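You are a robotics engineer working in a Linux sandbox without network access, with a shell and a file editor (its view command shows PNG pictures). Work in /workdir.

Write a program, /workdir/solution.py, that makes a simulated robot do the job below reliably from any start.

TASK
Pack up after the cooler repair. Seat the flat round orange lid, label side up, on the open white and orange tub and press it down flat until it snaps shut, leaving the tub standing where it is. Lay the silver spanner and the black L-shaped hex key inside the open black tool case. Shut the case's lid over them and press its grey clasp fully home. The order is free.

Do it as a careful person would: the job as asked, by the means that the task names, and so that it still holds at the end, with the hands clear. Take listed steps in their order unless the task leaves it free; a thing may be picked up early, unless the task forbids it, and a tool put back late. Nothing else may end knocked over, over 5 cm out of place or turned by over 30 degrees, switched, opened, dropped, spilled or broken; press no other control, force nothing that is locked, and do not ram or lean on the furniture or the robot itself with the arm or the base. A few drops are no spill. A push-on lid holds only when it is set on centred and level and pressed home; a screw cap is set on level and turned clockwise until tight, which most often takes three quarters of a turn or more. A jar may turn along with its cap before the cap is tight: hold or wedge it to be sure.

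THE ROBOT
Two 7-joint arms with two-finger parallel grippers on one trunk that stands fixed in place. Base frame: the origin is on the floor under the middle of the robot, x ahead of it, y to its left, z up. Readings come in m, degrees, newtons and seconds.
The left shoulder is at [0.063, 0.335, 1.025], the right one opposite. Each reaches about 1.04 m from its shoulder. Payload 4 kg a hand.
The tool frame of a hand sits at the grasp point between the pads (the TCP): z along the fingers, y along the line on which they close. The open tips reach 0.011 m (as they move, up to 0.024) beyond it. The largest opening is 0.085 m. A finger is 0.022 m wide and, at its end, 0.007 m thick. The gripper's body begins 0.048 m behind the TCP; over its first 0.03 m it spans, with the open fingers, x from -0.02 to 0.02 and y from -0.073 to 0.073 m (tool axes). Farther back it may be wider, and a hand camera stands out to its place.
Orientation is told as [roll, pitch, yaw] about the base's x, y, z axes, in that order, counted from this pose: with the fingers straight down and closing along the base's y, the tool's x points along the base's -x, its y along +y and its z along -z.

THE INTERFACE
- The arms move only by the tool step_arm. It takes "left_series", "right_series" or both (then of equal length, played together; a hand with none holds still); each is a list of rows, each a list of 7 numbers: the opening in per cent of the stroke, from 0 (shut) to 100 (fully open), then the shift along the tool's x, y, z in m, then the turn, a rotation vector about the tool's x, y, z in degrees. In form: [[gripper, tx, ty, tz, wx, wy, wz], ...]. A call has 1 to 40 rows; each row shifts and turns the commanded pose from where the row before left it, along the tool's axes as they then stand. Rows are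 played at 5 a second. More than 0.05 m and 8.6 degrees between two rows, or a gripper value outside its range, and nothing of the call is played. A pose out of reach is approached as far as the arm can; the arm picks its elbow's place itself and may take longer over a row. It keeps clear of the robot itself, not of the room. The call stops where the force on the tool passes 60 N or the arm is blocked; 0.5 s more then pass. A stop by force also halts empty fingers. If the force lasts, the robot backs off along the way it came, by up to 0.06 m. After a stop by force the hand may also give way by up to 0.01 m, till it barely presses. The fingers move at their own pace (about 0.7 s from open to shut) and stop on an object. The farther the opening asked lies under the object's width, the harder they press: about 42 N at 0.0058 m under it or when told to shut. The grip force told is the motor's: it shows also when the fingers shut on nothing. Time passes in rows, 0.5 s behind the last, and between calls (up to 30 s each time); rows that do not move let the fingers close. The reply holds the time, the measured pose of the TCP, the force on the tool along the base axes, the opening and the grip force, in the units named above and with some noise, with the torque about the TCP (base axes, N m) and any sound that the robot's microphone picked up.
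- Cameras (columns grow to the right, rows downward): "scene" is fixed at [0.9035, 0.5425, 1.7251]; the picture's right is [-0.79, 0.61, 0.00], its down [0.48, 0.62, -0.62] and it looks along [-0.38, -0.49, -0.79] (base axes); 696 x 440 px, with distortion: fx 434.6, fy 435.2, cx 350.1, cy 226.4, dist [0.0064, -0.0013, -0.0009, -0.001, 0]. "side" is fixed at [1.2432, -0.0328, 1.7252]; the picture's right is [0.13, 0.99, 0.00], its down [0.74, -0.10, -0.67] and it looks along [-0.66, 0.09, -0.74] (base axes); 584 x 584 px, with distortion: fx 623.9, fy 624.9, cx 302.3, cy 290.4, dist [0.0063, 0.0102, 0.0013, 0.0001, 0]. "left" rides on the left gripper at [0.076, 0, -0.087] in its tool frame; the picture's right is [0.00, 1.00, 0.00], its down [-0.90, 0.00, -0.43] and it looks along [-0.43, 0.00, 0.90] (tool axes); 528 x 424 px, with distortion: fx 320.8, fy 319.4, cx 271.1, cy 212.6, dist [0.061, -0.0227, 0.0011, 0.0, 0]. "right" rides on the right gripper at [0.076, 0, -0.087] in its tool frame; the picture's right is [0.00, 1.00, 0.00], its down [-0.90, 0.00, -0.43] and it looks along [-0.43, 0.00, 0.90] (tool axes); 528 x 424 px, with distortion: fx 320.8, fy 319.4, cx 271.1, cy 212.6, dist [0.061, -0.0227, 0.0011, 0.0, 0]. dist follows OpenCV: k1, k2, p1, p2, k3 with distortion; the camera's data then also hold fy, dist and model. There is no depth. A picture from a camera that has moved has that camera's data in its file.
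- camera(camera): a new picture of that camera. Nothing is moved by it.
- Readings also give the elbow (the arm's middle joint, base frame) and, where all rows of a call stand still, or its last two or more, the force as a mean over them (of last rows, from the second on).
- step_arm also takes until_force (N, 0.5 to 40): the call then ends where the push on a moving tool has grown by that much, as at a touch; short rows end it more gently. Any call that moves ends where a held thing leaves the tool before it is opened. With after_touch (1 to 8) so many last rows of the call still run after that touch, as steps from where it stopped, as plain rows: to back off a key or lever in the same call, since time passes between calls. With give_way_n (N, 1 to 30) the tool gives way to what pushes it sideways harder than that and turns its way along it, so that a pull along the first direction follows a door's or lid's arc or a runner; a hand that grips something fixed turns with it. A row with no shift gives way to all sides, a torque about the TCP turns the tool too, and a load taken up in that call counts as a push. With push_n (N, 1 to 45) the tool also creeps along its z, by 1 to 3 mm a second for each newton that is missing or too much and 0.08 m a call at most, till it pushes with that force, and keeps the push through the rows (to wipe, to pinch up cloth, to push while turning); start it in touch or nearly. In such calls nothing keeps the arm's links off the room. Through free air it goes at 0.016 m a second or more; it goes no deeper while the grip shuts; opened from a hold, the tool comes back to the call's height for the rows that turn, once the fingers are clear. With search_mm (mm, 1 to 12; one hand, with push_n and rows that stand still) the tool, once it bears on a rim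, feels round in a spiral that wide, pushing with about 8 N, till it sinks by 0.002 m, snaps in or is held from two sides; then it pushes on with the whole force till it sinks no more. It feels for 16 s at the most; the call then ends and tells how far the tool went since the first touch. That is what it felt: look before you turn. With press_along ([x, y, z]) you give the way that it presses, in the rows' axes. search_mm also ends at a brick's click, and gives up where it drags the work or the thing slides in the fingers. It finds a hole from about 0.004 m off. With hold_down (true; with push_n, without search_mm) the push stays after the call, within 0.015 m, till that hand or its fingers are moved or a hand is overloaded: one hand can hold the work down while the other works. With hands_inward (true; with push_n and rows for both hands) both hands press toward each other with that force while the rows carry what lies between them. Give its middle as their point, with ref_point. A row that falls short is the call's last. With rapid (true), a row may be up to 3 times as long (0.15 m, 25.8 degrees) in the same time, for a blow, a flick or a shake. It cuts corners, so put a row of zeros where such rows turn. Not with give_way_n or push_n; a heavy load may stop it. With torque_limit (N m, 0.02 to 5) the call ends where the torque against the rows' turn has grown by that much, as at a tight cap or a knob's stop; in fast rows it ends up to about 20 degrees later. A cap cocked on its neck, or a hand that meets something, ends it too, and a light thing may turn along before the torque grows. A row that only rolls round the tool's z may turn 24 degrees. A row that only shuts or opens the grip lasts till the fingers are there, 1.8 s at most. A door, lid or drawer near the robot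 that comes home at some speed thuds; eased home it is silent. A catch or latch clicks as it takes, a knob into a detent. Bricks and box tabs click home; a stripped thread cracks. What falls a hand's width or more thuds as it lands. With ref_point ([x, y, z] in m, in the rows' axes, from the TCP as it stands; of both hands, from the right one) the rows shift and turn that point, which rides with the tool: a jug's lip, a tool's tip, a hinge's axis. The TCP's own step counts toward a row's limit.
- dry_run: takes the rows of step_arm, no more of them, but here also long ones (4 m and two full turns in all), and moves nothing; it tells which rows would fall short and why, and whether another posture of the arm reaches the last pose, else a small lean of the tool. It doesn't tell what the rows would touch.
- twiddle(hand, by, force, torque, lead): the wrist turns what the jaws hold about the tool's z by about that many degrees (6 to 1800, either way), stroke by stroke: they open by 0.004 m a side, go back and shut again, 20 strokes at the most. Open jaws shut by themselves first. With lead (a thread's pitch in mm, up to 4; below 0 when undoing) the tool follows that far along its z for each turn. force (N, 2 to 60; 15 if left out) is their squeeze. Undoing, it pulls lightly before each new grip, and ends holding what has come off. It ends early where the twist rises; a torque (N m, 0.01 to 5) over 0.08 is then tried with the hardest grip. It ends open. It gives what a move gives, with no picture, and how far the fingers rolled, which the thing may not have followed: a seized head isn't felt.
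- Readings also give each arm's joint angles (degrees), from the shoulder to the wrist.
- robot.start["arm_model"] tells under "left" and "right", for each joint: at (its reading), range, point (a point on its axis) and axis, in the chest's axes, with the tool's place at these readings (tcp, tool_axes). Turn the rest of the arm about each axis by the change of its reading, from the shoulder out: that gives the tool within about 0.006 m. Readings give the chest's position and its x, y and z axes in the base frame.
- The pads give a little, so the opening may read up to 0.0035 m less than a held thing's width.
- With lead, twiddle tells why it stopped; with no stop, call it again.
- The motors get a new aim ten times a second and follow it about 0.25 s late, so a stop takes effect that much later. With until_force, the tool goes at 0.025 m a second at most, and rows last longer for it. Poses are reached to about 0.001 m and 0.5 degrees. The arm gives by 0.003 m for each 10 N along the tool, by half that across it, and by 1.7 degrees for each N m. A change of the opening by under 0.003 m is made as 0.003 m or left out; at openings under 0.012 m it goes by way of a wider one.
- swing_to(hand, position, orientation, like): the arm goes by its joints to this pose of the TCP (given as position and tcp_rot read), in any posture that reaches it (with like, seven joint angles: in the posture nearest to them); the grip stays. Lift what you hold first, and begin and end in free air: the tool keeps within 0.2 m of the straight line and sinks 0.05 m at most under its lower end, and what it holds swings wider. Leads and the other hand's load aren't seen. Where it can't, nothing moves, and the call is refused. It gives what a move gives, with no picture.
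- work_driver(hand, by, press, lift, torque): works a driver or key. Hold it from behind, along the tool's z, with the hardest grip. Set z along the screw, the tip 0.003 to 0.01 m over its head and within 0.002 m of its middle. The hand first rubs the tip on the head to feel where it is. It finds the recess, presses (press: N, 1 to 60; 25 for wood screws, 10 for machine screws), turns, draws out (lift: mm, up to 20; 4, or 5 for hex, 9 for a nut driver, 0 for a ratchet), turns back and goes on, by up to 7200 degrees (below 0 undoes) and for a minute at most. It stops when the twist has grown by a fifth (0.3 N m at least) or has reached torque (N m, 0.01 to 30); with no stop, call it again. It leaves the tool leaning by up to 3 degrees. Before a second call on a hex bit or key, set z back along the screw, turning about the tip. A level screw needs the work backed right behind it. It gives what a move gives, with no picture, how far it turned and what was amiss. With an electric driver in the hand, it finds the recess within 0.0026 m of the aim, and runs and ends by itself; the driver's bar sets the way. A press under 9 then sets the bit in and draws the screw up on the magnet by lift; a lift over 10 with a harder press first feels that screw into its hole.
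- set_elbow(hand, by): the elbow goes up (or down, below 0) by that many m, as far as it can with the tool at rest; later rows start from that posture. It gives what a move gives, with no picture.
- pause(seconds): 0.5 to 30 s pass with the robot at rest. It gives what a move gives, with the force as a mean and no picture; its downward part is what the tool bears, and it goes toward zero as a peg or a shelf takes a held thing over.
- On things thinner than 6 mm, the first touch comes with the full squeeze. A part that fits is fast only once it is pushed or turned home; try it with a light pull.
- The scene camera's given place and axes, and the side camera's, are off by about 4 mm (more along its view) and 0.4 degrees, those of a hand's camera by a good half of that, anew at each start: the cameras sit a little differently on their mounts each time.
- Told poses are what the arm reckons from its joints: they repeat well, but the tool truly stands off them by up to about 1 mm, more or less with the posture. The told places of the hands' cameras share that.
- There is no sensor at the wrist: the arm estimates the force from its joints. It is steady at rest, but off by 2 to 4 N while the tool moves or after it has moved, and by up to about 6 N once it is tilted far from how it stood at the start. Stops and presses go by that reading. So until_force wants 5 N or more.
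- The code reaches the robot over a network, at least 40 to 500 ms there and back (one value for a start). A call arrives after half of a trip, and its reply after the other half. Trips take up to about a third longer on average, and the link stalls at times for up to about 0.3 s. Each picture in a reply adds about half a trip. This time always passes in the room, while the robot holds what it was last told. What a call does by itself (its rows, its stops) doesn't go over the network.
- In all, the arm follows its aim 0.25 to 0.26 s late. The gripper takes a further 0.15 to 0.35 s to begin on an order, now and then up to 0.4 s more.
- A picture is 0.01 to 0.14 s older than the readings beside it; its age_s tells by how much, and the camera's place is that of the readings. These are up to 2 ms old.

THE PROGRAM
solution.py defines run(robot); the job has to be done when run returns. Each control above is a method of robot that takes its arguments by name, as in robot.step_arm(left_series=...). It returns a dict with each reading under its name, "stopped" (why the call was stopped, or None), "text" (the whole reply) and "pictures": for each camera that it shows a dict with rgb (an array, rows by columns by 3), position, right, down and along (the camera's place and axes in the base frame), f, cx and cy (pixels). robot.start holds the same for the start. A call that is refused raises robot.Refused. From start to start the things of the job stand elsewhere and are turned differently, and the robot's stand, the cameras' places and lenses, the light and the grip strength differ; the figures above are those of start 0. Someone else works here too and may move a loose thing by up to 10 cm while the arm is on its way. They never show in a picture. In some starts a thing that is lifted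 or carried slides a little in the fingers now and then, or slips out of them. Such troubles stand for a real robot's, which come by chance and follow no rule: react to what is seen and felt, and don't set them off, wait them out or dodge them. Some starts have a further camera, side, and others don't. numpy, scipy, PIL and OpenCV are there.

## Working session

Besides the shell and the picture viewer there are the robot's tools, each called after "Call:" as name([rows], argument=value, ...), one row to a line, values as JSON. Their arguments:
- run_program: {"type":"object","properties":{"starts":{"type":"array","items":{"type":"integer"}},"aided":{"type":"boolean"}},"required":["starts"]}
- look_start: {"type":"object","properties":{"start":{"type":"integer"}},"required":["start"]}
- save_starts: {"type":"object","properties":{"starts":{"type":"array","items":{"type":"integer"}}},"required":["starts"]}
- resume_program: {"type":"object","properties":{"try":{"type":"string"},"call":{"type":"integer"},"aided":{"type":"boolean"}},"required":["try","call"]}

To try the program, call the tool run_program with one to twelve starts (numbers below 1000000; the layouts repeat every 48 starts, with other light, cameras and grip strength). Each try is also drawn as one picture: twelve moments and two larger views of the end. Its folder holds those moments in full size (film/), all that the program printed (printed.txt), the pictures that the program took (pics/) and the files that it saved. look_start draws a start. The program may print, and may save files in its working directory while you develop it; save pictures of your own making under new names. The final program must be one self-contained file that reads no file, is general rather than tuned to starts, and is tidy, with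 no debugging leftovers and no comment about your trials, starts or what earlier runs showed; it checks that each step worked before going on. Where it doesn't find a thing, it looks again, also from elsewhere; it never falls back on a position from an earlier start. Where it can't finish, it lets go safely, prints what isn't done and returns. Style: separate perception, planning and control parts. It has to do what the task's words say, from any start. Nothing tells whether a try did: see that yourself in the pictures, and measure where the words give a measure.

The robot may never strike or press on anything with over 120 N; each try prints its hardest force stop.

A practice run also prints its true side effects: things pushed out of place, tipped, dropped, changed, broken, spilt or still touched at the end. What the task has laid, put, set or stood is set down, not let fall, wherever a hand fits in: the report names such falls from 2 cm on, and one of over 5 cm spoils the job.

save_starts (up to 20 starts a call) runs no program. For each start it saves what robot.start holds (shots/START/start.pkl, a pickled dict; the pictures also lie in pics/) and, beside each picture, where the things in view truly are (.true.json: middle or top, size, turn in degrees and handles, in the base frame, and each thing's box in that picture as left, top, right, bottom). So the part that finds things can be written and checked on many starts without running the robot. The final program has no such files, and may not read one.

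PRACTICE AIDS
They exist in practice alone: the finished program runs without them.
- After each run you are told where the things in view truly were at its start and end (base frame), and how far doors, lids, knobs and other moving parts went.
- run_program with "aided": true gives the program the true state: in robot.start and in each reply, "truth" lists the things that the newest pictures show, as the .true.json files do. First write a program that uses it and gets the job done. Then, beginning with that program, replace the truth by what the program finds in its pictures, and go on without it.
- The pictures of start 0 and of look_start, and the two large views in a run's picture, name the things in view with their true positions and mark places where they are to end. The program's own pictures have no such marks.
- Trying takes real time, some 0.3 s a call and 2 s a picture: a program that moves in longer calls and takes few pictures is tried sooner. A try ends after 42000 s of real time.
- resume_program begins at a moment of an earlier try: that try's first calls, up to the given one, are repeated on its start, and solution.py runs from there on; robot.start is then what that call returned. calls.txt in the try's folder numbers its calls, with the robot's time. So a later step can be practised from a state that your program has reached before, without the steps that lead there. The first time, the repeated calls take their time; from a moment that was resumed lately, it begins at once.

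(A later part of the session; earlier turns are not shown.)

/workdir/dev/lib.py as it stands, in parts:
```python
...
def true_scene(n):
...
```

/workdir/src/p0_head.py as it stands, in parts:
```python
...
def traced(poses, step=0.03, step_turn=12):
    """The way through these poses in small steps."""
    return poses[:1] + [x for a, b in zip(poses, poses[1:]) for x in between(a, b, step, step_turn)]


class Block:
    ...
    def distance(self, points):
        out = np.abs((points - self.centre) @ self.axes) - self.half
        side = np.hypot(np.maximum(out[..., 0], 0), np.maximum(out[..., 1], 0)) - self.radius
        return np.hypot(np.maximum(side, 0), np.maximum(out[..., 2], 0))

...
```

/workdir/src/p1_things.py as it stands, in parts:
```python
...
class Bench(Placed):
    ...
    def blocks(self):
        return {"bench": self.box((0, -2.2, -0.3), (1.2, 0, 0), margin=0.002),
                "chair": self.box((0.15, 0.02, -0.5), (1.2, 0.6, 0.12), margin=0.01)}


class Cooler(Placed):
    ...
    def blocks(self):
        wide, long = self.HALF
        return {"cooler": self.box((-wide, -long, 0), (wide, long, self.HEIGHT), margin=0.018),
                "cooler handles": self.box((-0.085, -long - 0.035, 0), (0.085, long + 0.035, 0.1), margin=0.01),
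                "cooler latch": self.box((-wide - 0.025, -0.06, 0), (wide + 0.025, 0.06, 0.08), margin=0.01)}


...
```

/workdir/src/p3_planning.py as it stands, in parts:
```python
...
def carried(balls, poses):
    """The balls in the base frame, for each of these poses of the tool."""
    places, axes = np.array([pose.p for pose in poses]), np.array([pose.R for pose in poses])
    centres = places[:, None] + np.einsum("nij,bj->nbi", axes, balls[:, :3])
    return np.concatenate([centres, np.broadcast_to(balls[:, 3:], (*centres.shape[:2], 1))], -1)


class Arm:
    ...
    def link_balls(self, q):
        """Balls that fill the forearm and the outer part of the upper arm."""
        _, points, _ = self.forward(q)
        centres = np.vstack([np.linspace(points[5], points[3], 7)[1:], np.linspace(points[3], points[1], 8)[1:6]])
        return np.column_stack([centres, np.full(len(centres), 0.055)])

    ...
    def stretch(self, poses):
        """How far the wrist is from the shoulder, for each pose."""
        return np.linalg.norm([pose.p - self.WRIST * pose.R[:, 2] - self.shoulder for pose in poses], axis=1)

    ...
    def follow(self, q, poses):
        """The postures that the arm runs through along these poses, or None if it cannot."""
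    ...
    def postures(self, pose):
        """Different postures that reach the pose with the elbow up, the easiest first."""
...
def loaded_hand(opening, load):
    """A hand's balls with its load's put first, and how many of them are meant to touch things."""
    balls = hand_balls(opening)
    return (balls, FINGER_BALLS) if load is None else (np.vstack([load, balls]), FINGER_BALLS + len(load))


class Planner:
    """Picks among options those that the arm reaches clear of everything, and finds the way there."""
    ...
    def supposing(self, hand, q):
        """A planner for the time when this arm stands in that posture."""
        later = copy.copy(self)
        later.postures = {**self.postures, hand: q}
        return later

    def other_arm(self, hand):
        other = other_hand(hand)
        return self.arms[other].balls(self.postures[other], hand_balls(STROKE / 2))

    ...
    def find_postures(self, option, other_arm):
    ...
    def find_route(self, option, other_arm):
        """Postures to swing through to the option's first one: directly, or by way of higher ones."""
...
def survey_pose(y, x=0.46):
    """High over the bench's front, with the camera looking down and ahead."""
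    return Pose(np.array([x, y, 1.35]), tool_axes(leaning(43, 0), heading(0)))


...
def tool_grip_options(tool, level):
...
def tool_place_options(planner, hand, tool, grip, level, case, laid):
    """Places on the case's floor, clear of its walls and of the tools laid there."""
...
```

View /workdir/start0/pics/000_scene.png

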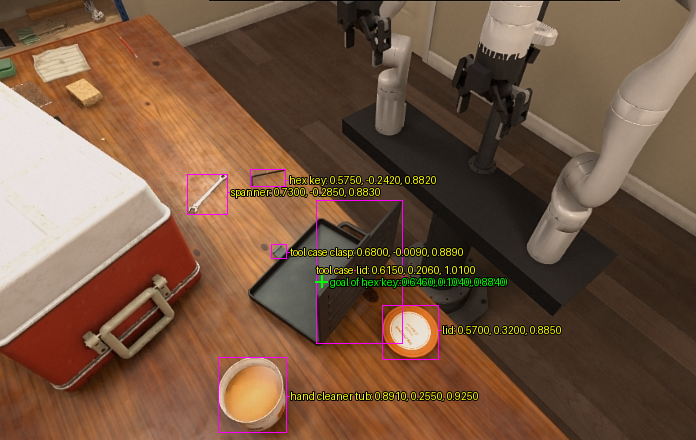

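```bash
cd /workdir; python3 dev/lay.py
```

```text
 0 sp 0.73 -0.28 r=0.67 a= 21 | he 0.56 -0.25 r=0.50 a=-31 | case 0.65  0.10 f= -73 92 | tub [0.891, 0.255] lid [0.57, 0.32] []
 1 sp 0.74 -0.50 r=0.70 a=-65 | he 0.58 -0.32 r=0.52 a=-85 | case 0.83  0.07 f=-110 92 | tub [0.67, 0.438] []
 2 sp 0.84 -0.46 r=0.79 a= 24 | he 0.79 -0.31 r=0.72 a=-44 | case 0.58 -0.09 f= -10 92 | tub [0.616, 0.463] lid [0.57, 0.27] []
 3 sp 0.77 -0.16 r=0.73 a=  1 | he 0.62 -0.32 r=0.56 a= 27 | case 0.59  0.04 f=  80 92 | tub [0.75, 0.282] lid [0.57, 0.32] []
 4 sp 0.73 -0.23 r=0.67 a=-26 | he 0.72 -0.45 r=0.67 a= 59 | case 0.54  0.05 f= -23 105 | tub [0.808, 0.218] lid [0.52, 0.32] []
 5 sp 0.66 -0.43 r=0.60 a=-66 | he 0.60 -0.26 r=0.54 a= 52 | case 0.62 -0.09 f=  96 92 | tub [0.696, 0.323] []
 6 sp 0.71 -0.43 r=0.65 a=  3 | he 0.56 -0.38 r=0.50 a= 24 | case 0.75 -0.00 f=  91 92 | tub [0.581, 0.433] lid [0.52, 0.22] []
 7 sp 0.79 -0.26 r=0.73 a=-69 | he 0.60 -0.29 r=0.54 a= 67 | case 0.67  0.00 f= 155 92 | tub [0.665, 0.276] lid [0.52, 0.27] []
 8 sp 0.46 -0.34 r=0.40 a=-64 | he 0.56 -0.34 r=0.50 a=-60 | case 0.73  0.10 f=   1 92 | tub [0.563, 0.48] lid [0.52, 0.27] []
 9 sp 0.53 -0.40 r=0.47 a=-22 | he 0.44 -0.30 r=0.37 a= 11 | case 0.54  0.02 f=-148 92 | tub [0.639, 0.303] []
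10 sp 0.61 -0.48 r=0.57 a= 60 | he 0.60 -0.34 r=0.53 a= 70 | case 0.73  0.02 f=  -3 92 | tub [0.623, 0.368] lid [0.52, 0.22] []
11 sp 0.60 -0.41 r=0.54 a= 77 | he 0.48 -0.45 r=0.43 a= 38 | case 0.52  0.04 f=  70 92 | tub [0.61, 0.407] lid [0.47, 0.32] []
12 sp 0.63 -0.46 r=0.58 a=-50 | he 0.53 -0.16 r=0.50 a= 66 | case 0.55  0.01 f=  89 92 | tub [0.805, 0.082] lid [0.52, 0.22] []
13 sp 0.61 -0.36 r=0.55 a= 67 | he 0.55 -0.24 r=0.50 a=  5 | case 0.69  0.00 f= 121 92 | tub [0.623, 0.481] lid [0.52, 0.27] []
14 sp 0.66 -0.48 r=0.61 a=-24 | he 0.44 -0.34 r=0.38 a= 36 | case 0.62 -0.07 f= -67 92 | tub [0.713, 0.205] lid [0.47, 0.22] []
15 sp 0.75 -0.23 r=0.69 a=  1 | he 0.50 -0.49 r=0.46 a=-18 | case 0.79  0.11 f= -36 92 | tub [0.614, 0.464] []
16 sp 0.66 -0.43 r=0.60 a= 74 | he 0.69 -0.26 r=0.63 a=  3 | case 0.78  0.05 f= -91 92 | tub [0.624, 0.395] []
17 sp 0.72 -0.37 r=0.65 a= 36 | he 0.48 -0.43 r=0.43 a= 86 | case 0.54  0.08 f=  13 92 | tub [0.5, 0.482] lid [0.52, 0.32] []
18 sp 0.74 -0.58 r=0.73 a= 56 | he 0.56 -0.60 r=0.56 a=-29 | case 0.67 -0.16 f=-168 92 | tub [0.617, 0.458] lid [0.52, 0.22] []
19 sp 0.67 -0.38 r=0.60 a= 34 | he 0.80 -0.33 r=0.73 a= 86 | case 0.56  0.05 f= 141 92 | tub [0.723, 0.349] []
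20 sp 0.65 -0.34 r=0.59 a= 73 | he 0.58 -0.58 r=0.57 a= -5 | case 0.56 -0.04 f= -20 105 | tub [0.553, 0.412] lid [0.52, 0.22] []
21 sp 0.78 -0.40 r=0.72 a= 88 | he 0.55 -0.53 r=0.52 a= 44 | case 0.61 -0.14 f=-178 92 | tub [0.654, 0.454] lid [0.57, 0.22] []
22 sp 0.64 -0.51 r=0.61 a= 28 | he 0.66 -0.26 r=0.60 a= 18 | case 0.66 -0.08 f=  70 92 | tub [0.654, 0.367] []
23 sp 0.57 -0.43 r=0.51 a= 57 | he 0.69 -0.31 r=0.63 a=-25 | case 0.67  0.06 f=-123 92 | tub [0.54, 0.471] lid [0.47, 0.32] []
24 sp 0.80 -0.30 r=0.74 a= 88 | he 0.59 -0.32 r=0.52 a=-39 | case 0.63 -0.04 f= 153 92 | tub [0.672, 0.416] []
25 sp 0.66 -0.25 r=0.60 a=-67 | he 0.67 -0.39 r=0.61 a= -9 | case 0.77  0.08 f=  73 92 | tub [0.603, 0.463] []
26 sp 0.71 -0.49 r=0.66 a=-75 | he 0.57 -0.57 r=0.56 a=-44 | case 0.65 -0.11 f= -89 92 | tub [0.879, 0.077] []
27 sp 0.67 -0.46 r=0.62 a= 56 | he 0.55 -0.42 r=0.49 a=-36 | case 0.52  0.04 f= -87 92 | tub [0.752, 0.16] []
28 sp 0.79 -0.44 r=0.74 a=-26 | he 0.52 -0.49 r=0.48 a= 54 | case 0.54 -0.10 f=   6 92 | tub [0.796, 0.093] []
29 sp 0.59 -0.49 r=0.55 a=-48 | he 0.42 -0.17 r=0.39 a=-12 | case 0.52  0.07 f= -51 92 | tub [0.513, 0.427] lid [0.37, 0.32] []
30 sp 0.58 -0.33 r=0.52 a=-28 | he 0.76 -0.34 r=0.69 a=-39 | case 0.64 -0.02 f=  -4 92 | tub [0.69, 0.326] []
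31 sp 0.75 -0.30 r=0.69 a= 58 | he 0.64 -0.53 r=0.61 a=-70 | case 0.56 -0.04 f= -87 105 | tub [0.661, 0.399] lid [0.52, 0.27] []
32 sp 0.48 -0.15 r=0.46 a=-43 | he 0.67 -0.19 r=0.62 a=-54 | case 0.77  0.10 f=  -3 92 | tub [0.724, 0.35] lid [0.52, 0.32] []
33 sp 0.77 -0.47 r=0.72 a=  1 | he 0.63 -0.41 r=0.57 a= 83 | case 0.65 -0.05 f= -87 92 | tub [0.723, 0.261] []
34 sp 0.76 -0.17 r=0.72 a= 81 | he 0.65 -0.53 r=0.62 a=-45 | case 0.58 -0.10 f=  14 92 | tub [0.785, 0.169] []
35 sp 0.80 -0.44 r=0.75 a=-19 | he 0.56 -0.33 r=0.50 a=  8 | case 0.71  0.04 f=-112 92 | tub [0.654, 0.451] []
```

```bash
cd /workdir; cat > dev/diag.py <<'EOF'
exec(open('/workdir/dev/lib.py').read())
from collections import Counter
def setup(n):
    st,sc=true_scene(n); arms={h:Arm(st,h) for h in HANDS}; Q={h:arms[h].postures(survey_pose(y,0.42))[0] for h,y in(('left',0.42),('right',-0.42))}
    return sc,arms,Q
def worst(P,o):
    balls,touching=loaded_hand(o.opening,o.load); B=carried(balls,traced(o.poses)); res=[]
    for name,block in P.blocks.items():
        if name in o.ignores: continue
        d=block.distance(B[...,:3])-B[...,3]-block.margin
        if name in o.touches: d[:,:touching]=9
        i=np.unravel_index(d.argmin(),d.shape); res.append((d.min(),name,f'{i[0]}/{len(d)}',tuple(balls[i[1]].round(3).tolist())))
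    oa=P.other_arm(o.hand); f=B.reshape(-1,4); res.append(((cdist(f[:,:3],oa[:,:3])-f[:,3:]-oa[:,3]).min()-0.015,'other arm','',''))
    return min(res)
def why(P,opts,show=3,maxn=30):
    C=Counter(); near=[]; ok=[]; sm=9
    for o in opts:
        s=P.arms[o.hand].stretch(o.poses); sm=min(sm,s.max())
        if s.max()>P.LONGEST: C['far']+=1; continue
        if s.min()<P.SHORTEST: C['near']+=1; continue
        w=worst(P,o)
        if w[0]<=0: C[w[1]]+=1; near.append((round(w[0],4),*w[1:],o.hand,{k:v for k,v in vars(o).items() if k in('leans','lean','side','way') and k!='way' or k=='way' and len(v)==2})); continue
        ok.append(o)
    ok.sort(key=lambda o:o.cost)
    for o in ok[:maxn]:
        oa=P.other_arm(o.hand)
        if not P.find_postures(o,oa): C['postures']+=1
        elif o.route is not None and not P.find_route(o,oa): C['route']+=1
        else: C['OK']+=1
    print('  ',dict(C),'least stretch %.3f'%sm)
    if not C['OK']:
        for x in sorted(near,key=lambda x:-x[0])[:show]: print('     ',x)
    return ok
EOF
cat > tmp/d1.py <<'EOF'
exec(open('/workdir/dev/diag.py').read())
for k,ns in(('spanner',(1,2,7,15,18,21,24,28,32,34)),('hex key',(8,15,16,19,25,32))):
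  for n in ns:
    sc,arms,Q=setup(n); P=Planner(arms,sc,Q); t=sc.tools[k]
    print(n,k,'to cooler %.3f'%P.blocks['cooler'].distance(t.origin)); ok=why(P,tool_grip_options(t,0),2,8)
    if ok:
        o=ok[0]; print('    place',o.hand,o.leans); 
        if o.postures: why(P.supposing(o.hand,o.postures[-1]),tool_place_options(P,o.hand,t,o.poses[1],0,sc.case,[]),2,5)
EOF
OMP_NUM_THREADS=1 python3 tmp/d1.py
```

```text
1 spanner to cooler 0.216
   {'far': 120, 'postures': 8} least stretch 0.635
    place right (-19, 0, 1)
2 spanner to cooler 0.104
   {'far': 126, 'postures': 8} least stretch 0.672
    place right (-27, 0, 1)
7 spanner to cooler 0.056
   {'far': 130, 'cooler': 4, 'case lid': 6} least stretch 0.671
      (np.float64(-0.011), 'cooler', '4/10', (0.0, -0.045, -0.052, 0.02), 'right', {'leans': (-19, -9, -1)})
      (np.float64(-0.0131), 'cooler', '4/10', (0.0, 0.045, -0.052, 0.02), 'right', {'leans': (-10, -9, 1)})
15 spanner to cooler 0.086
   {'far': 110, 'cooler': 10, 'postures': 3, 'OK': 5} least stretch 0.583
    place right (10, 0, -1)
18 spanner to cooler 0.171
   {'far': 122, 'postures': 8} least stretch 0.643
    place right (-19, 0, 1)
21 spanner to cooler 0.138
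   {'far': 128, 'case lid': 1, 'postures': 8} least stretch 0.710
      (np.float64(-0.0265), 'case lid', '1/10', (0.056, -0.027, -0.15, 0.024), 'right', {'leans': (19, 9, -1)})
    place right (0, 9, 1)
24 spanner to cooler 0.103
   {'far': 140} least stretch 0.731
28 spanner to cooler 0.086
   {'far': 116, 'cooler': 1, 'cooler latch': 1, 'postures': 8} least stretch 0.618
      (np.float64(-0.0023), 'cooler latch', '4/10', (0.0, 0.045, -0.052, 0.02), 'right', {'leans': (19, -9, -1)})
      (np.float64(-0.0057), 'cooler', '4/10', (0.081, 0.0, -0.097, 0.026), 'right', {'leans': (19, -9, 1)})
    place right (19, 0, 1)
32 spanner to cooler 0.330
   {'far': 32, 'postures': 2, 'OK': 6} least stretch 0.386
    place left (0, 0, 1)
34 spanner to cooler 0.045
   {'far': 128, 'cooler': 12} least stretch 0.697
      (np.float64(-0.0216), 'cooler', '4/10', (0.0, -0.045, -0.052, 0.02), 'right', {'leans': (-27, 9, 1)})
      (np.float64(-0.0216), 'cooler', '4/10', (0.0, 0.045, -0.052, 0.02), 'right', {'leans': (-27, 9, -1)})
8 hex key to cooler 0.291
   {'far': 70, 'OK': 8} least stretch 0.453
    place right (0, 0, 1)
   {} least stretch 9.000
15 hex key to cooler 0.388
   {'far': 70, 'OK': 8} least stretch 0.380
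    place right (0, 0, 1)
   {} least stretch 9.000
16 hex key to cooler 0.122
   {'far': 100, 'cooler': 5, 'postures': 3, 'OK': 5} least stretch 0.537
    place right (0, 0, -1)
19 hex key to cooler 0.074
   {'far': 136, 'cooler latch': 4} least stretch 0.724
      (np.float64(-0.0053), 'cooler latch', '4/10', (0.0, 0.044, -0.052, 0.02), 'right', {'leans': (19, -9, 1)})
      (np.float64(-0.0053), 'cooler latch', '4/10', (0.0, -0.044, -0.052, 0.02), 'right', {'leans': (19, -9, -1)})
25 hex key to cooler 0.217
   {'far': 94, 'OK': 6, 'postures': 2} least stretch 0.486
    place right (0, 0, 1)
   {} least stretch 9.000
32 hex key to cooler 0.156
   {'far': 90, 'postures': 2, 'OK': 6} least stretch 0.548
    place right (0, 0, 1)
```

```bash
cd /workdir; cat > tmp/d2.py <<'EOF'
exec(open('/workdir/dev/diag.py').read())
np.set_printoptions(precision=3,suppress=True,linewidth=150)
sc,arms,Q=setup(1); P=Planner(arms,sc,Q); t=sc.tools['spanner']
a=arms['right']; print(a.points,a.axes,np.degrees(a.zero),a.tool.p)
print([np.linalg.norm(a.points[i]-a.points[j]) for i,j in((1,3),(3,5))],np.linalg.norm(a.points[5]-a.tool.p))
for o in tool_grip_options(t,0):
    s=a.stretch(o.poses)
    if o.hand=='right' and s.max()<0.726:
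        qs=a.postures(o.poses[0]); print(o.leans,s,len(qs),[np.degrees(q).round() for q in qs[:1]],[a.follow(q,traced(o.poses)) is not None for q in qs])
EOF
OMP_NUM_THREADS=1 python3 tmp/d2.py
```

```text
[[ 0.06  -0.33   0.896]
 [ 0.063 -0.335  1.025]
 [ 0.1   -0.318  1.231]
 [ 0.13  -0.291  1.438]
 [ 0.282 -0.165  1.503]
 [ 0.362 -0.103  1.536]
 [ 0.362 -0.103  1.368]] [[ 0.     0.     1.   ]
 [-0.549  0.836  0.   ]
 [-0.159 -0.105 -0.982]
 [-0.616  0.788  0.016]
 [-0.752 -0.581 -0.311]
 [-0.612  0.791  0.   ]
 [-0.    -0.     1.   ]] [ 33.3   11.    -4.81  60.91   0.95 108.11 142.31] [ 0.362 -0.103  1.226]
[np.float64(0.4207203468506842), np.float64(0.31441074022810994)] 0.3095001615508529
(0, -9, 1) [0.703 0.68  0.688 0.703] 8 [array([-19.,  52.,  -6.,  32.,   1.,  88., 116.])] [True, True, True, True, True, True, True, True]
(0, -9, -1) [0.703 0.68  0.688 0.703] 8 [array([-19.,  52.,  -6.,  32.,   1.,  88., -64.])] [True, True, True, True, True, True, True, True]
(-10, -5, 1) [0.704 0.681 0.69  0.704] 9 [array([-11.,  52.,  -3.,  32.,  10.,  88., 111.])] [True, True, True, True, True, True, True, True, True]
(-10, -5, -1) [0.704 0.681 0.69  0.704] 9 [array([-11.,  52.,  -3.,  32.,  10.,  88., -69.])] [True, True, True, True, True, True, True, True, True]
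(-10, -9, 1) [0.677 0.66  0.669 0.677] 9 [array([-13.,  46.,  -4.,  45.,   9.,  78., 110.])] [True, True, True, True, True, True, True, True, True]
(-10, -9, -1) [0.677 0.66  0.669 0.677] 9 [array([-13.,  46.,  -4.,  45.,   9.,  78., -70.])] [True, True, True, True, True, True, True, True, True]
(-19, 0, 1) [0.712 0.687 0.695 0.712] 7 [array([ -1.,  55.,  13.,  28.,   7.,  91., 109.])] [True, True, True, True, True, True, True]
(-19, 0, -1) [0.712 0.687 0.695 0.712] 7 [array([ -1.,  55.,  13.,  28.,   7.,  91., -71.])] [True, True, True, True, True, True, True]
(-19, -5, 1) [0.679 0.662 0.67  0.679] 8 [array([ -5.,  47.,  -0.,  44.,  17.,  79., 103.])] [True, True, True, True, True, True, True, True]
(-19, -5, -1) [0.679 0.662 0.67  0.679] 8 [array([ -5.,  47.,  -0.,  44.,  17.,  79., -77.])] [True, True, True, True, True, True, True, True]
(-19, -9, 1) [0.652 0.641 0.65  0.652] 8 [array([ -6.,  42.,  -1.,  54.,  17.,  70., 101.])] [True, True, True, True, True, True, True, True]
(-19, -9, -1) [0.652 0.641 0.65  0.652] 8 [array([ -6.,  42.,  -1.,  54.,  17.,  70., -79.])] [True, True, True, True, True, True, True, True]
(-27, 0, 1) [0.692 0.672 0.679 0.692] 7 [array([  5.,  52.,  13.,  39.,  16.,  83., 103.])] [True, True, True, True, True, True, True]
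(-27, 0, -1) [0.692 0.672 0.679 0.692] 7 [array([  5.,  52.,  13.,  39.,  16.,  83., -77.])] [True, True, True, True, True, True, True]
(-27, -5, 1) [0.66  0.647 0.655 0.66 ] 9 [array([  7.,  45.,  16.,  52.,  14.,  72., 100.])] [True, True, True, True, True, True, True, True, True]
(-27, -5, -1) [0.66  0.647 0.655 0.66 ] 9 [array([  7.,  46.,  16.,  52.,  14.,  72., -80.])] [True, True, True, True, True, True, True, True, True]
(-27, 5, 1) [0.724 0.697 0.704 0.724] 7 [array([  3.,  62.,  12.,  18.,  17.,  99., 107.])] [True, True, True, True, True, True, True]
(-27, 5, -1) [0.724 0.697 0.704 0.724] 7 [array([  3.,  62.,  12.,  18.,  17.,  99., -73.])] [True, True, True, True, True, True, True]
(-27, -9, 1) [0.634 0.627 0.635 0.634] 9 [array([ 1., 41.,  2., 61., 25., 66., 92.])] [True, True, True, True, True, True, True, True, True]
(-27, -9, -1) [0.634 0.627 0.635 0.634] 9 [array([  1.,  41.,   2.,  61.,  25.,  66., -88.])] [True, True, True, True, True, True, True, True, True]
```

```bash
cd /workdir; sed -i 's/np.linspace(points\[3\], points\[1\], 8)\[1:6\]/np.linspace(points[3], points[1], 8)[1:5]/' src/p3_planning.py; time OMP_NUM_THREADS=1 python3 dev/t_plan.py 'range(36)'
```

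```text
0 s:r0.5 (19, 0)>r0.7 h:r0.4 (10, 0)>r1.6 low:l0.4 52 0.17 clasp:l1.0 18 hold:r1.5s3 54 0.04 slide 0.00 l0.0 grip:l0.8s2 (-35, -1) press:l0.8 t[2 1 2 6]
1 s:r0.8 (-27, 0)>r2.2s2 h:l1.4 (-27, -5)>l2.2 low:l0.5 42 0.17 clasp:NONE hold:NONE slide 0.00 l0.0 grip:l0.7s2 (35, 1) press:l0.2 t[6 1 0 2]
2 s:r0.7 (-27, 0)>r0.9 h:r0.6 (-19, 0)>r1.8 low:l0.2 52 0.17 clasp:r0.6 10 hold:l0.6 20 0.04 slide 0.00 l0.0 grip:l0.8s2 (35, 1) press:l0.1 t[2 0 1 2]
3 s:r1.0 (19, 0)>r1.0s3 h:r0.4 (-10, 0)>r1.4s2 low:l0.6 52 0.17 clasp:l0.1 0 hold:r0.4 0 0.06 slide 0.00 l0.0 grip:r0.8s4 (25, 1) press:l0.4 t[5 1 1 2]
4 s:r0.4 (-10, 0)>r0.8 h:r0.5 (10, 0)>r1.1 low:r0.4 52 0.17 clasp:l0.4 10 hold:r0.8 33 0.01 slide 0.00 l0.0 grip:l0.9s3 (-45, -1) press:l0.5 t[2 1 1 5]
5 s:r0.1 (0, 0)>r1.1s3 h:r0.6 (-19, 0)>r1.7s4 low:l0.3 52 0.17 clasp:l0.1 0 hold:r0.3 0 0.04 slide 0.00 l0.0 grip:r0.7s5 (25, -1) press:l0.2 t[6 1 1 2]
6 s:r0.5 (-19, 0)>r1.0s2 h:r0.5 (-19, 0)>r1.7s2 low:l0.5s2 52 0.17 clasp:NONE hold:NONE slide 0.00 l0.0 grip:l0.7s3 (35, 1) press:l0.0 t[8 1 0 2]
7 s:NONE>NONE h:r0.3 (10, 0)>r0.7 low:r0.3 52 0.17 clasp:l0.0 0 hold:r0.8 33 0.04 slide 0.00 l0.2 grip:l0.7s2 (35, 1) press:l0.2 t[2 0 0 2]
8 s:l0.7 (19, 0)>l1.1s3 h:NONE>NONE low:l0.4 52 0.17 clasp:l3.0 33 hold:r1.4 45 0.06 slide 0.00 l0.0 grip:l0.8s2 (35, 1) press:l0.0 t[8 0 1 2]
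9 s:r0.1 (0, 0)>r0.8 h:r0.1 (0, 0)>r1.3 low:l0.5 42 0.17 clasp:r0.1 0 hold:l0.7s1 0 0.06 slide 0.00 l0.0 grip:r0.6s3 (25, -1) press:l0.2 t[2 0 1 2]
10 s:r0.5 (19, 0)>r1.1s3 h:r0.5 (-19, 0)>r2.0s3 low:l0.4 52 0.17 clasp:l3.7 37 hold:r2.0s3 45 0.06 slide 0.00 l0.0 grip:l0.7s3 (35, 1) press:l0.0 t[6 0 1 2]
11 s:r0.0 (0, 0)>r1.1s2 h:r0.0 (0, 0)>r1.5s3 low:l1.1s1 42 0.17 clasp:l0.1 0 hold:r0.4 0 0.06 slide 0.00 l0.0 grip:r0.6s5 (25, -1) press:l0.0 t[6 2 1 2]
12 s:r0.1 (0, 0)>r1.0s2 h:r0.5 (-10, 0)>r1.6s6 low:l0.6s2 52 0.17 clasp:l1.1 0 hold:r0.3 0 0.04 slide 0.00 l0.0 grip:r1.6s4 (35, 1) press:l0.6 t[6 1 1 9]
13 s:r0.3 (-10, 0)>r1.3s2 h:r0.5 (19, 0)>r1.5s2 low:r0.4 52 0.17 clasp:l0.2 0 hold:r0.5 20 0.01 slide 0.00 l0.0 grip:l0.8s2 (35, 1) press:l0.2 t[5 1 1 2]
14 s:r0.1 (0, 0)>r0.8 h:r0.3 (10, 0)>r1.1 low:l0.7 42 0.17 clasp:r2.4 18 hold:l1.1 33 0.06 slide 0.00 l0.0 grip:l0.8s3 (45, 1) press:l0.3 t[2 1 1 1]
15 s:r1.0 (27, 0)>r2.1s2 h:r2.0 (27, 9)>r2.5 low:r1.1s2 52 0.17 clasp:NONE hold:NONE slide 0.00 l0.0 grip:l0.8s2 (35, 1) press:l0.1 t[6 1 0 2]
16 s:r0.7 (27, 0)>r0.9 h:r0.7 (27, 0)>r1.7 low:l0.4 52 0.17 clasp:NONE hold:NONE slide 0.00 l0.0 grip:l0.7s3 (35, 1) press:l0.1 t[4 1 0 2]
17 s:r0.3 (-10, 0)>r0.7 h:r0.0 (0, 0)>r1.3 low:l0.2 52 0.17 clasp:l0.2 0 hold:r0.5 20 0.01 slide 0.00 l0.0 grip:r0.9s5 (25, -1) press:l0.0 t[2 0 1 2]
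18 s:r0.8 (-19, 0)>r0.7 h:r0.0 (0, 0)>r1.2 low:l0.3 52 0.17 clasp:r0.1 0 hold:l0.9 33 0.04 slide 0.00 l0.0 grip:l0.7s3 (35, 1) press:l0.1 t[3 0 0 2]
19 s:r0.0 (0, 0)>r1.1s2 h:NONE>NONE low:r0.7 42 0.17 clasp:l0.0 0 hold:r0.7 20 0.06 slide 0.00 l0.0 grip:r0.8s5 (25, -1) press:l0.3 t[4 1 1 2]
20 s:r0.0 (0, 0)>r0.8 h:r0.0 (0, 0)>r1.2 low:r0.4 52 0.17 clasp:r0.6 10 hold:l0.6 20 0.04 slide 0.00 l0.0 grip:l0.8s3 (35, 1) press:l0.0 t[2 0 1 2]
21 s:r1.5 (0, 9)>r1.3s2 h:r0.0 (0, 0)>r1.3 low:r0.4 52 0.17 clasp:l0.1 0 hold:r0.9s1 20 0.04 slide 0.00 l0.0 grip:l0.7s2 (35, 1) press:l0.2 t[4 0 2 2]
22 s:r0.0 (0, 0)>r1.2s2 h:r0.9 (-10, 0)>r1.5s6 low:l0.5s2 52 0.17 clasp:r1.3 18 hold:l1.2 54 0.06 slide 0.00 l0.0 grip:l0.7s3 (35, 1) press:l0.2 t[8 1 1 2]
23 s:r0.3 (10, 0)>r1.2 h:r0.5 (19, 0)>r1.5 low:l0.7 42 0.17 clasp:r0.1 0 hold:l0.6 20 0.06 slide 0.00 l0.0 grip:r0.6s3 (25, -1) press:l0.0 t[4 1 1 2]
24 s:NONE>NONE h:r0.1 (0, 0)>r1.0s2 low:r0.4 52 0.17 clasp:l0.0 0 hold:r0.7 20 0.06 slide 0.00 l0.0 grip:l0.8s2 (35, 1) press:l0.2 t[3 0 0 2]
25 s:l1.3s3 (27, 0)>l1.1s2 h:r0.7 (-27, 0)>r2.7s3 low:r0.6s2 52 0.17 clasp:NONE hold:NONE slide 0.00 l0.0 grip:l0.8s2 (35, 1) press:l0.0 t[8 1 0 2]
26 s:r0.5 (0, 5)>r0.9 h:r0.0 (0, 0)>r1.7 low:l0.5 52 0.17 clasp:r0.1 0 hold:l0.4 20 0.01 slide 0.00 l0.0 grip:l0.8s2 (35, 1) press:l0.9 t[3 1 1 2]
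27 s:r0.0 (0, 0)>r0.8 h:r0.1 (0, 0)>r1.2 low:l0.5 52 0.17 clasp:r0.1 0 hold:l0.6 20 0.06 slide 0.00 l0.0 grip:r1.4s5 (15, 1) press:l0.4 t[2 1 1 4]
28 s:r1.1 (27, 0)>r1.0 h:r0.0 (0, 0)>r1.3 low:l0.2 52 0.17 clasp:r0.4 0 hold:l0.5 33 0.01 slide 0.00 l0.0 grip:l0.9s3 (35, 1) press:l0.6 t[3 1 1 2]
29 s:r0.1 (0, 0)>r0.9 h:l0.1 (0, 0)>l1.1 low:l0.7s2 52 0.17 clasp:r2.3 24 hold:l1.6 45 0.06 slide 0.04 l0.1 grip:l1.6s3 (-55, -1) press:l0.0 t[3 1 2 3]
30 s:r0.4 (-10, 0)>r0.7 h:r0.3 (-10, 0)>r1.3 low:r0.4 52 0.17 clasp:r1.8 24 hold:l0.9 33 0.04 slide 0.00 l0.2 grip:l0.6s2 (35, 1) press:l0.2 t[3 0 1 2]
31 s:r0.5 (19, 0)>r0.7 h:r0.1 (0, 0)>r1.1 low:l0.5 42 0.17 clasp:r0.1 0 hold:l0.6 20 0.06 slide 0.00 l0.0 grip:l0.8s2 (35, 1) press:l0.2 t[2 1 1 2]
32 s:l1.2 (27, 5)>l1.6s4 h:NONE>NONE low:l1.4 42 0.17 clasp:l3.8 37 hold:r2.0s2 45 0.06 slide 0.00 l0.0 grip:r0.7s5 (25, -1) press:l0.2 t[18  0  1  2]
33 s:r0.5 (19, 0)>r0.7 h:r0.0 (0, 0)>r1.2 low:l0.5 52 0.17 clasp:r0.1 0 hold:l0.4 20 0.01 slide 0.00 l0.2 grip:l0.6s2 (35, 1) press:l0.3 t[2 1 1 2]
34 s:NONE>NONE h:r0.0 (0, 0)>r0.7 low:l0.2 52 0.17 clasp:r0.5 10 hold:l0.6 20 0.06 slide 0.00 l0.0 grip:l0.8s3 (35, 1) press:l0.4 t[1 1 1 2]
35 s:r0.7 (27, 0)>r0.9 h:r1.1 (19, 5)>r2.0 low:l0.5 52 0.17 clasp:r0.4 -12 hold:l0.3 20 0.01 slide 0.00 l0.0 grip:l0.7s2 (35, 1) press:l0.2 t[5 1 1 2]
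real	2m32.787s
user	4m58.752s
sys	0m0.286s
```

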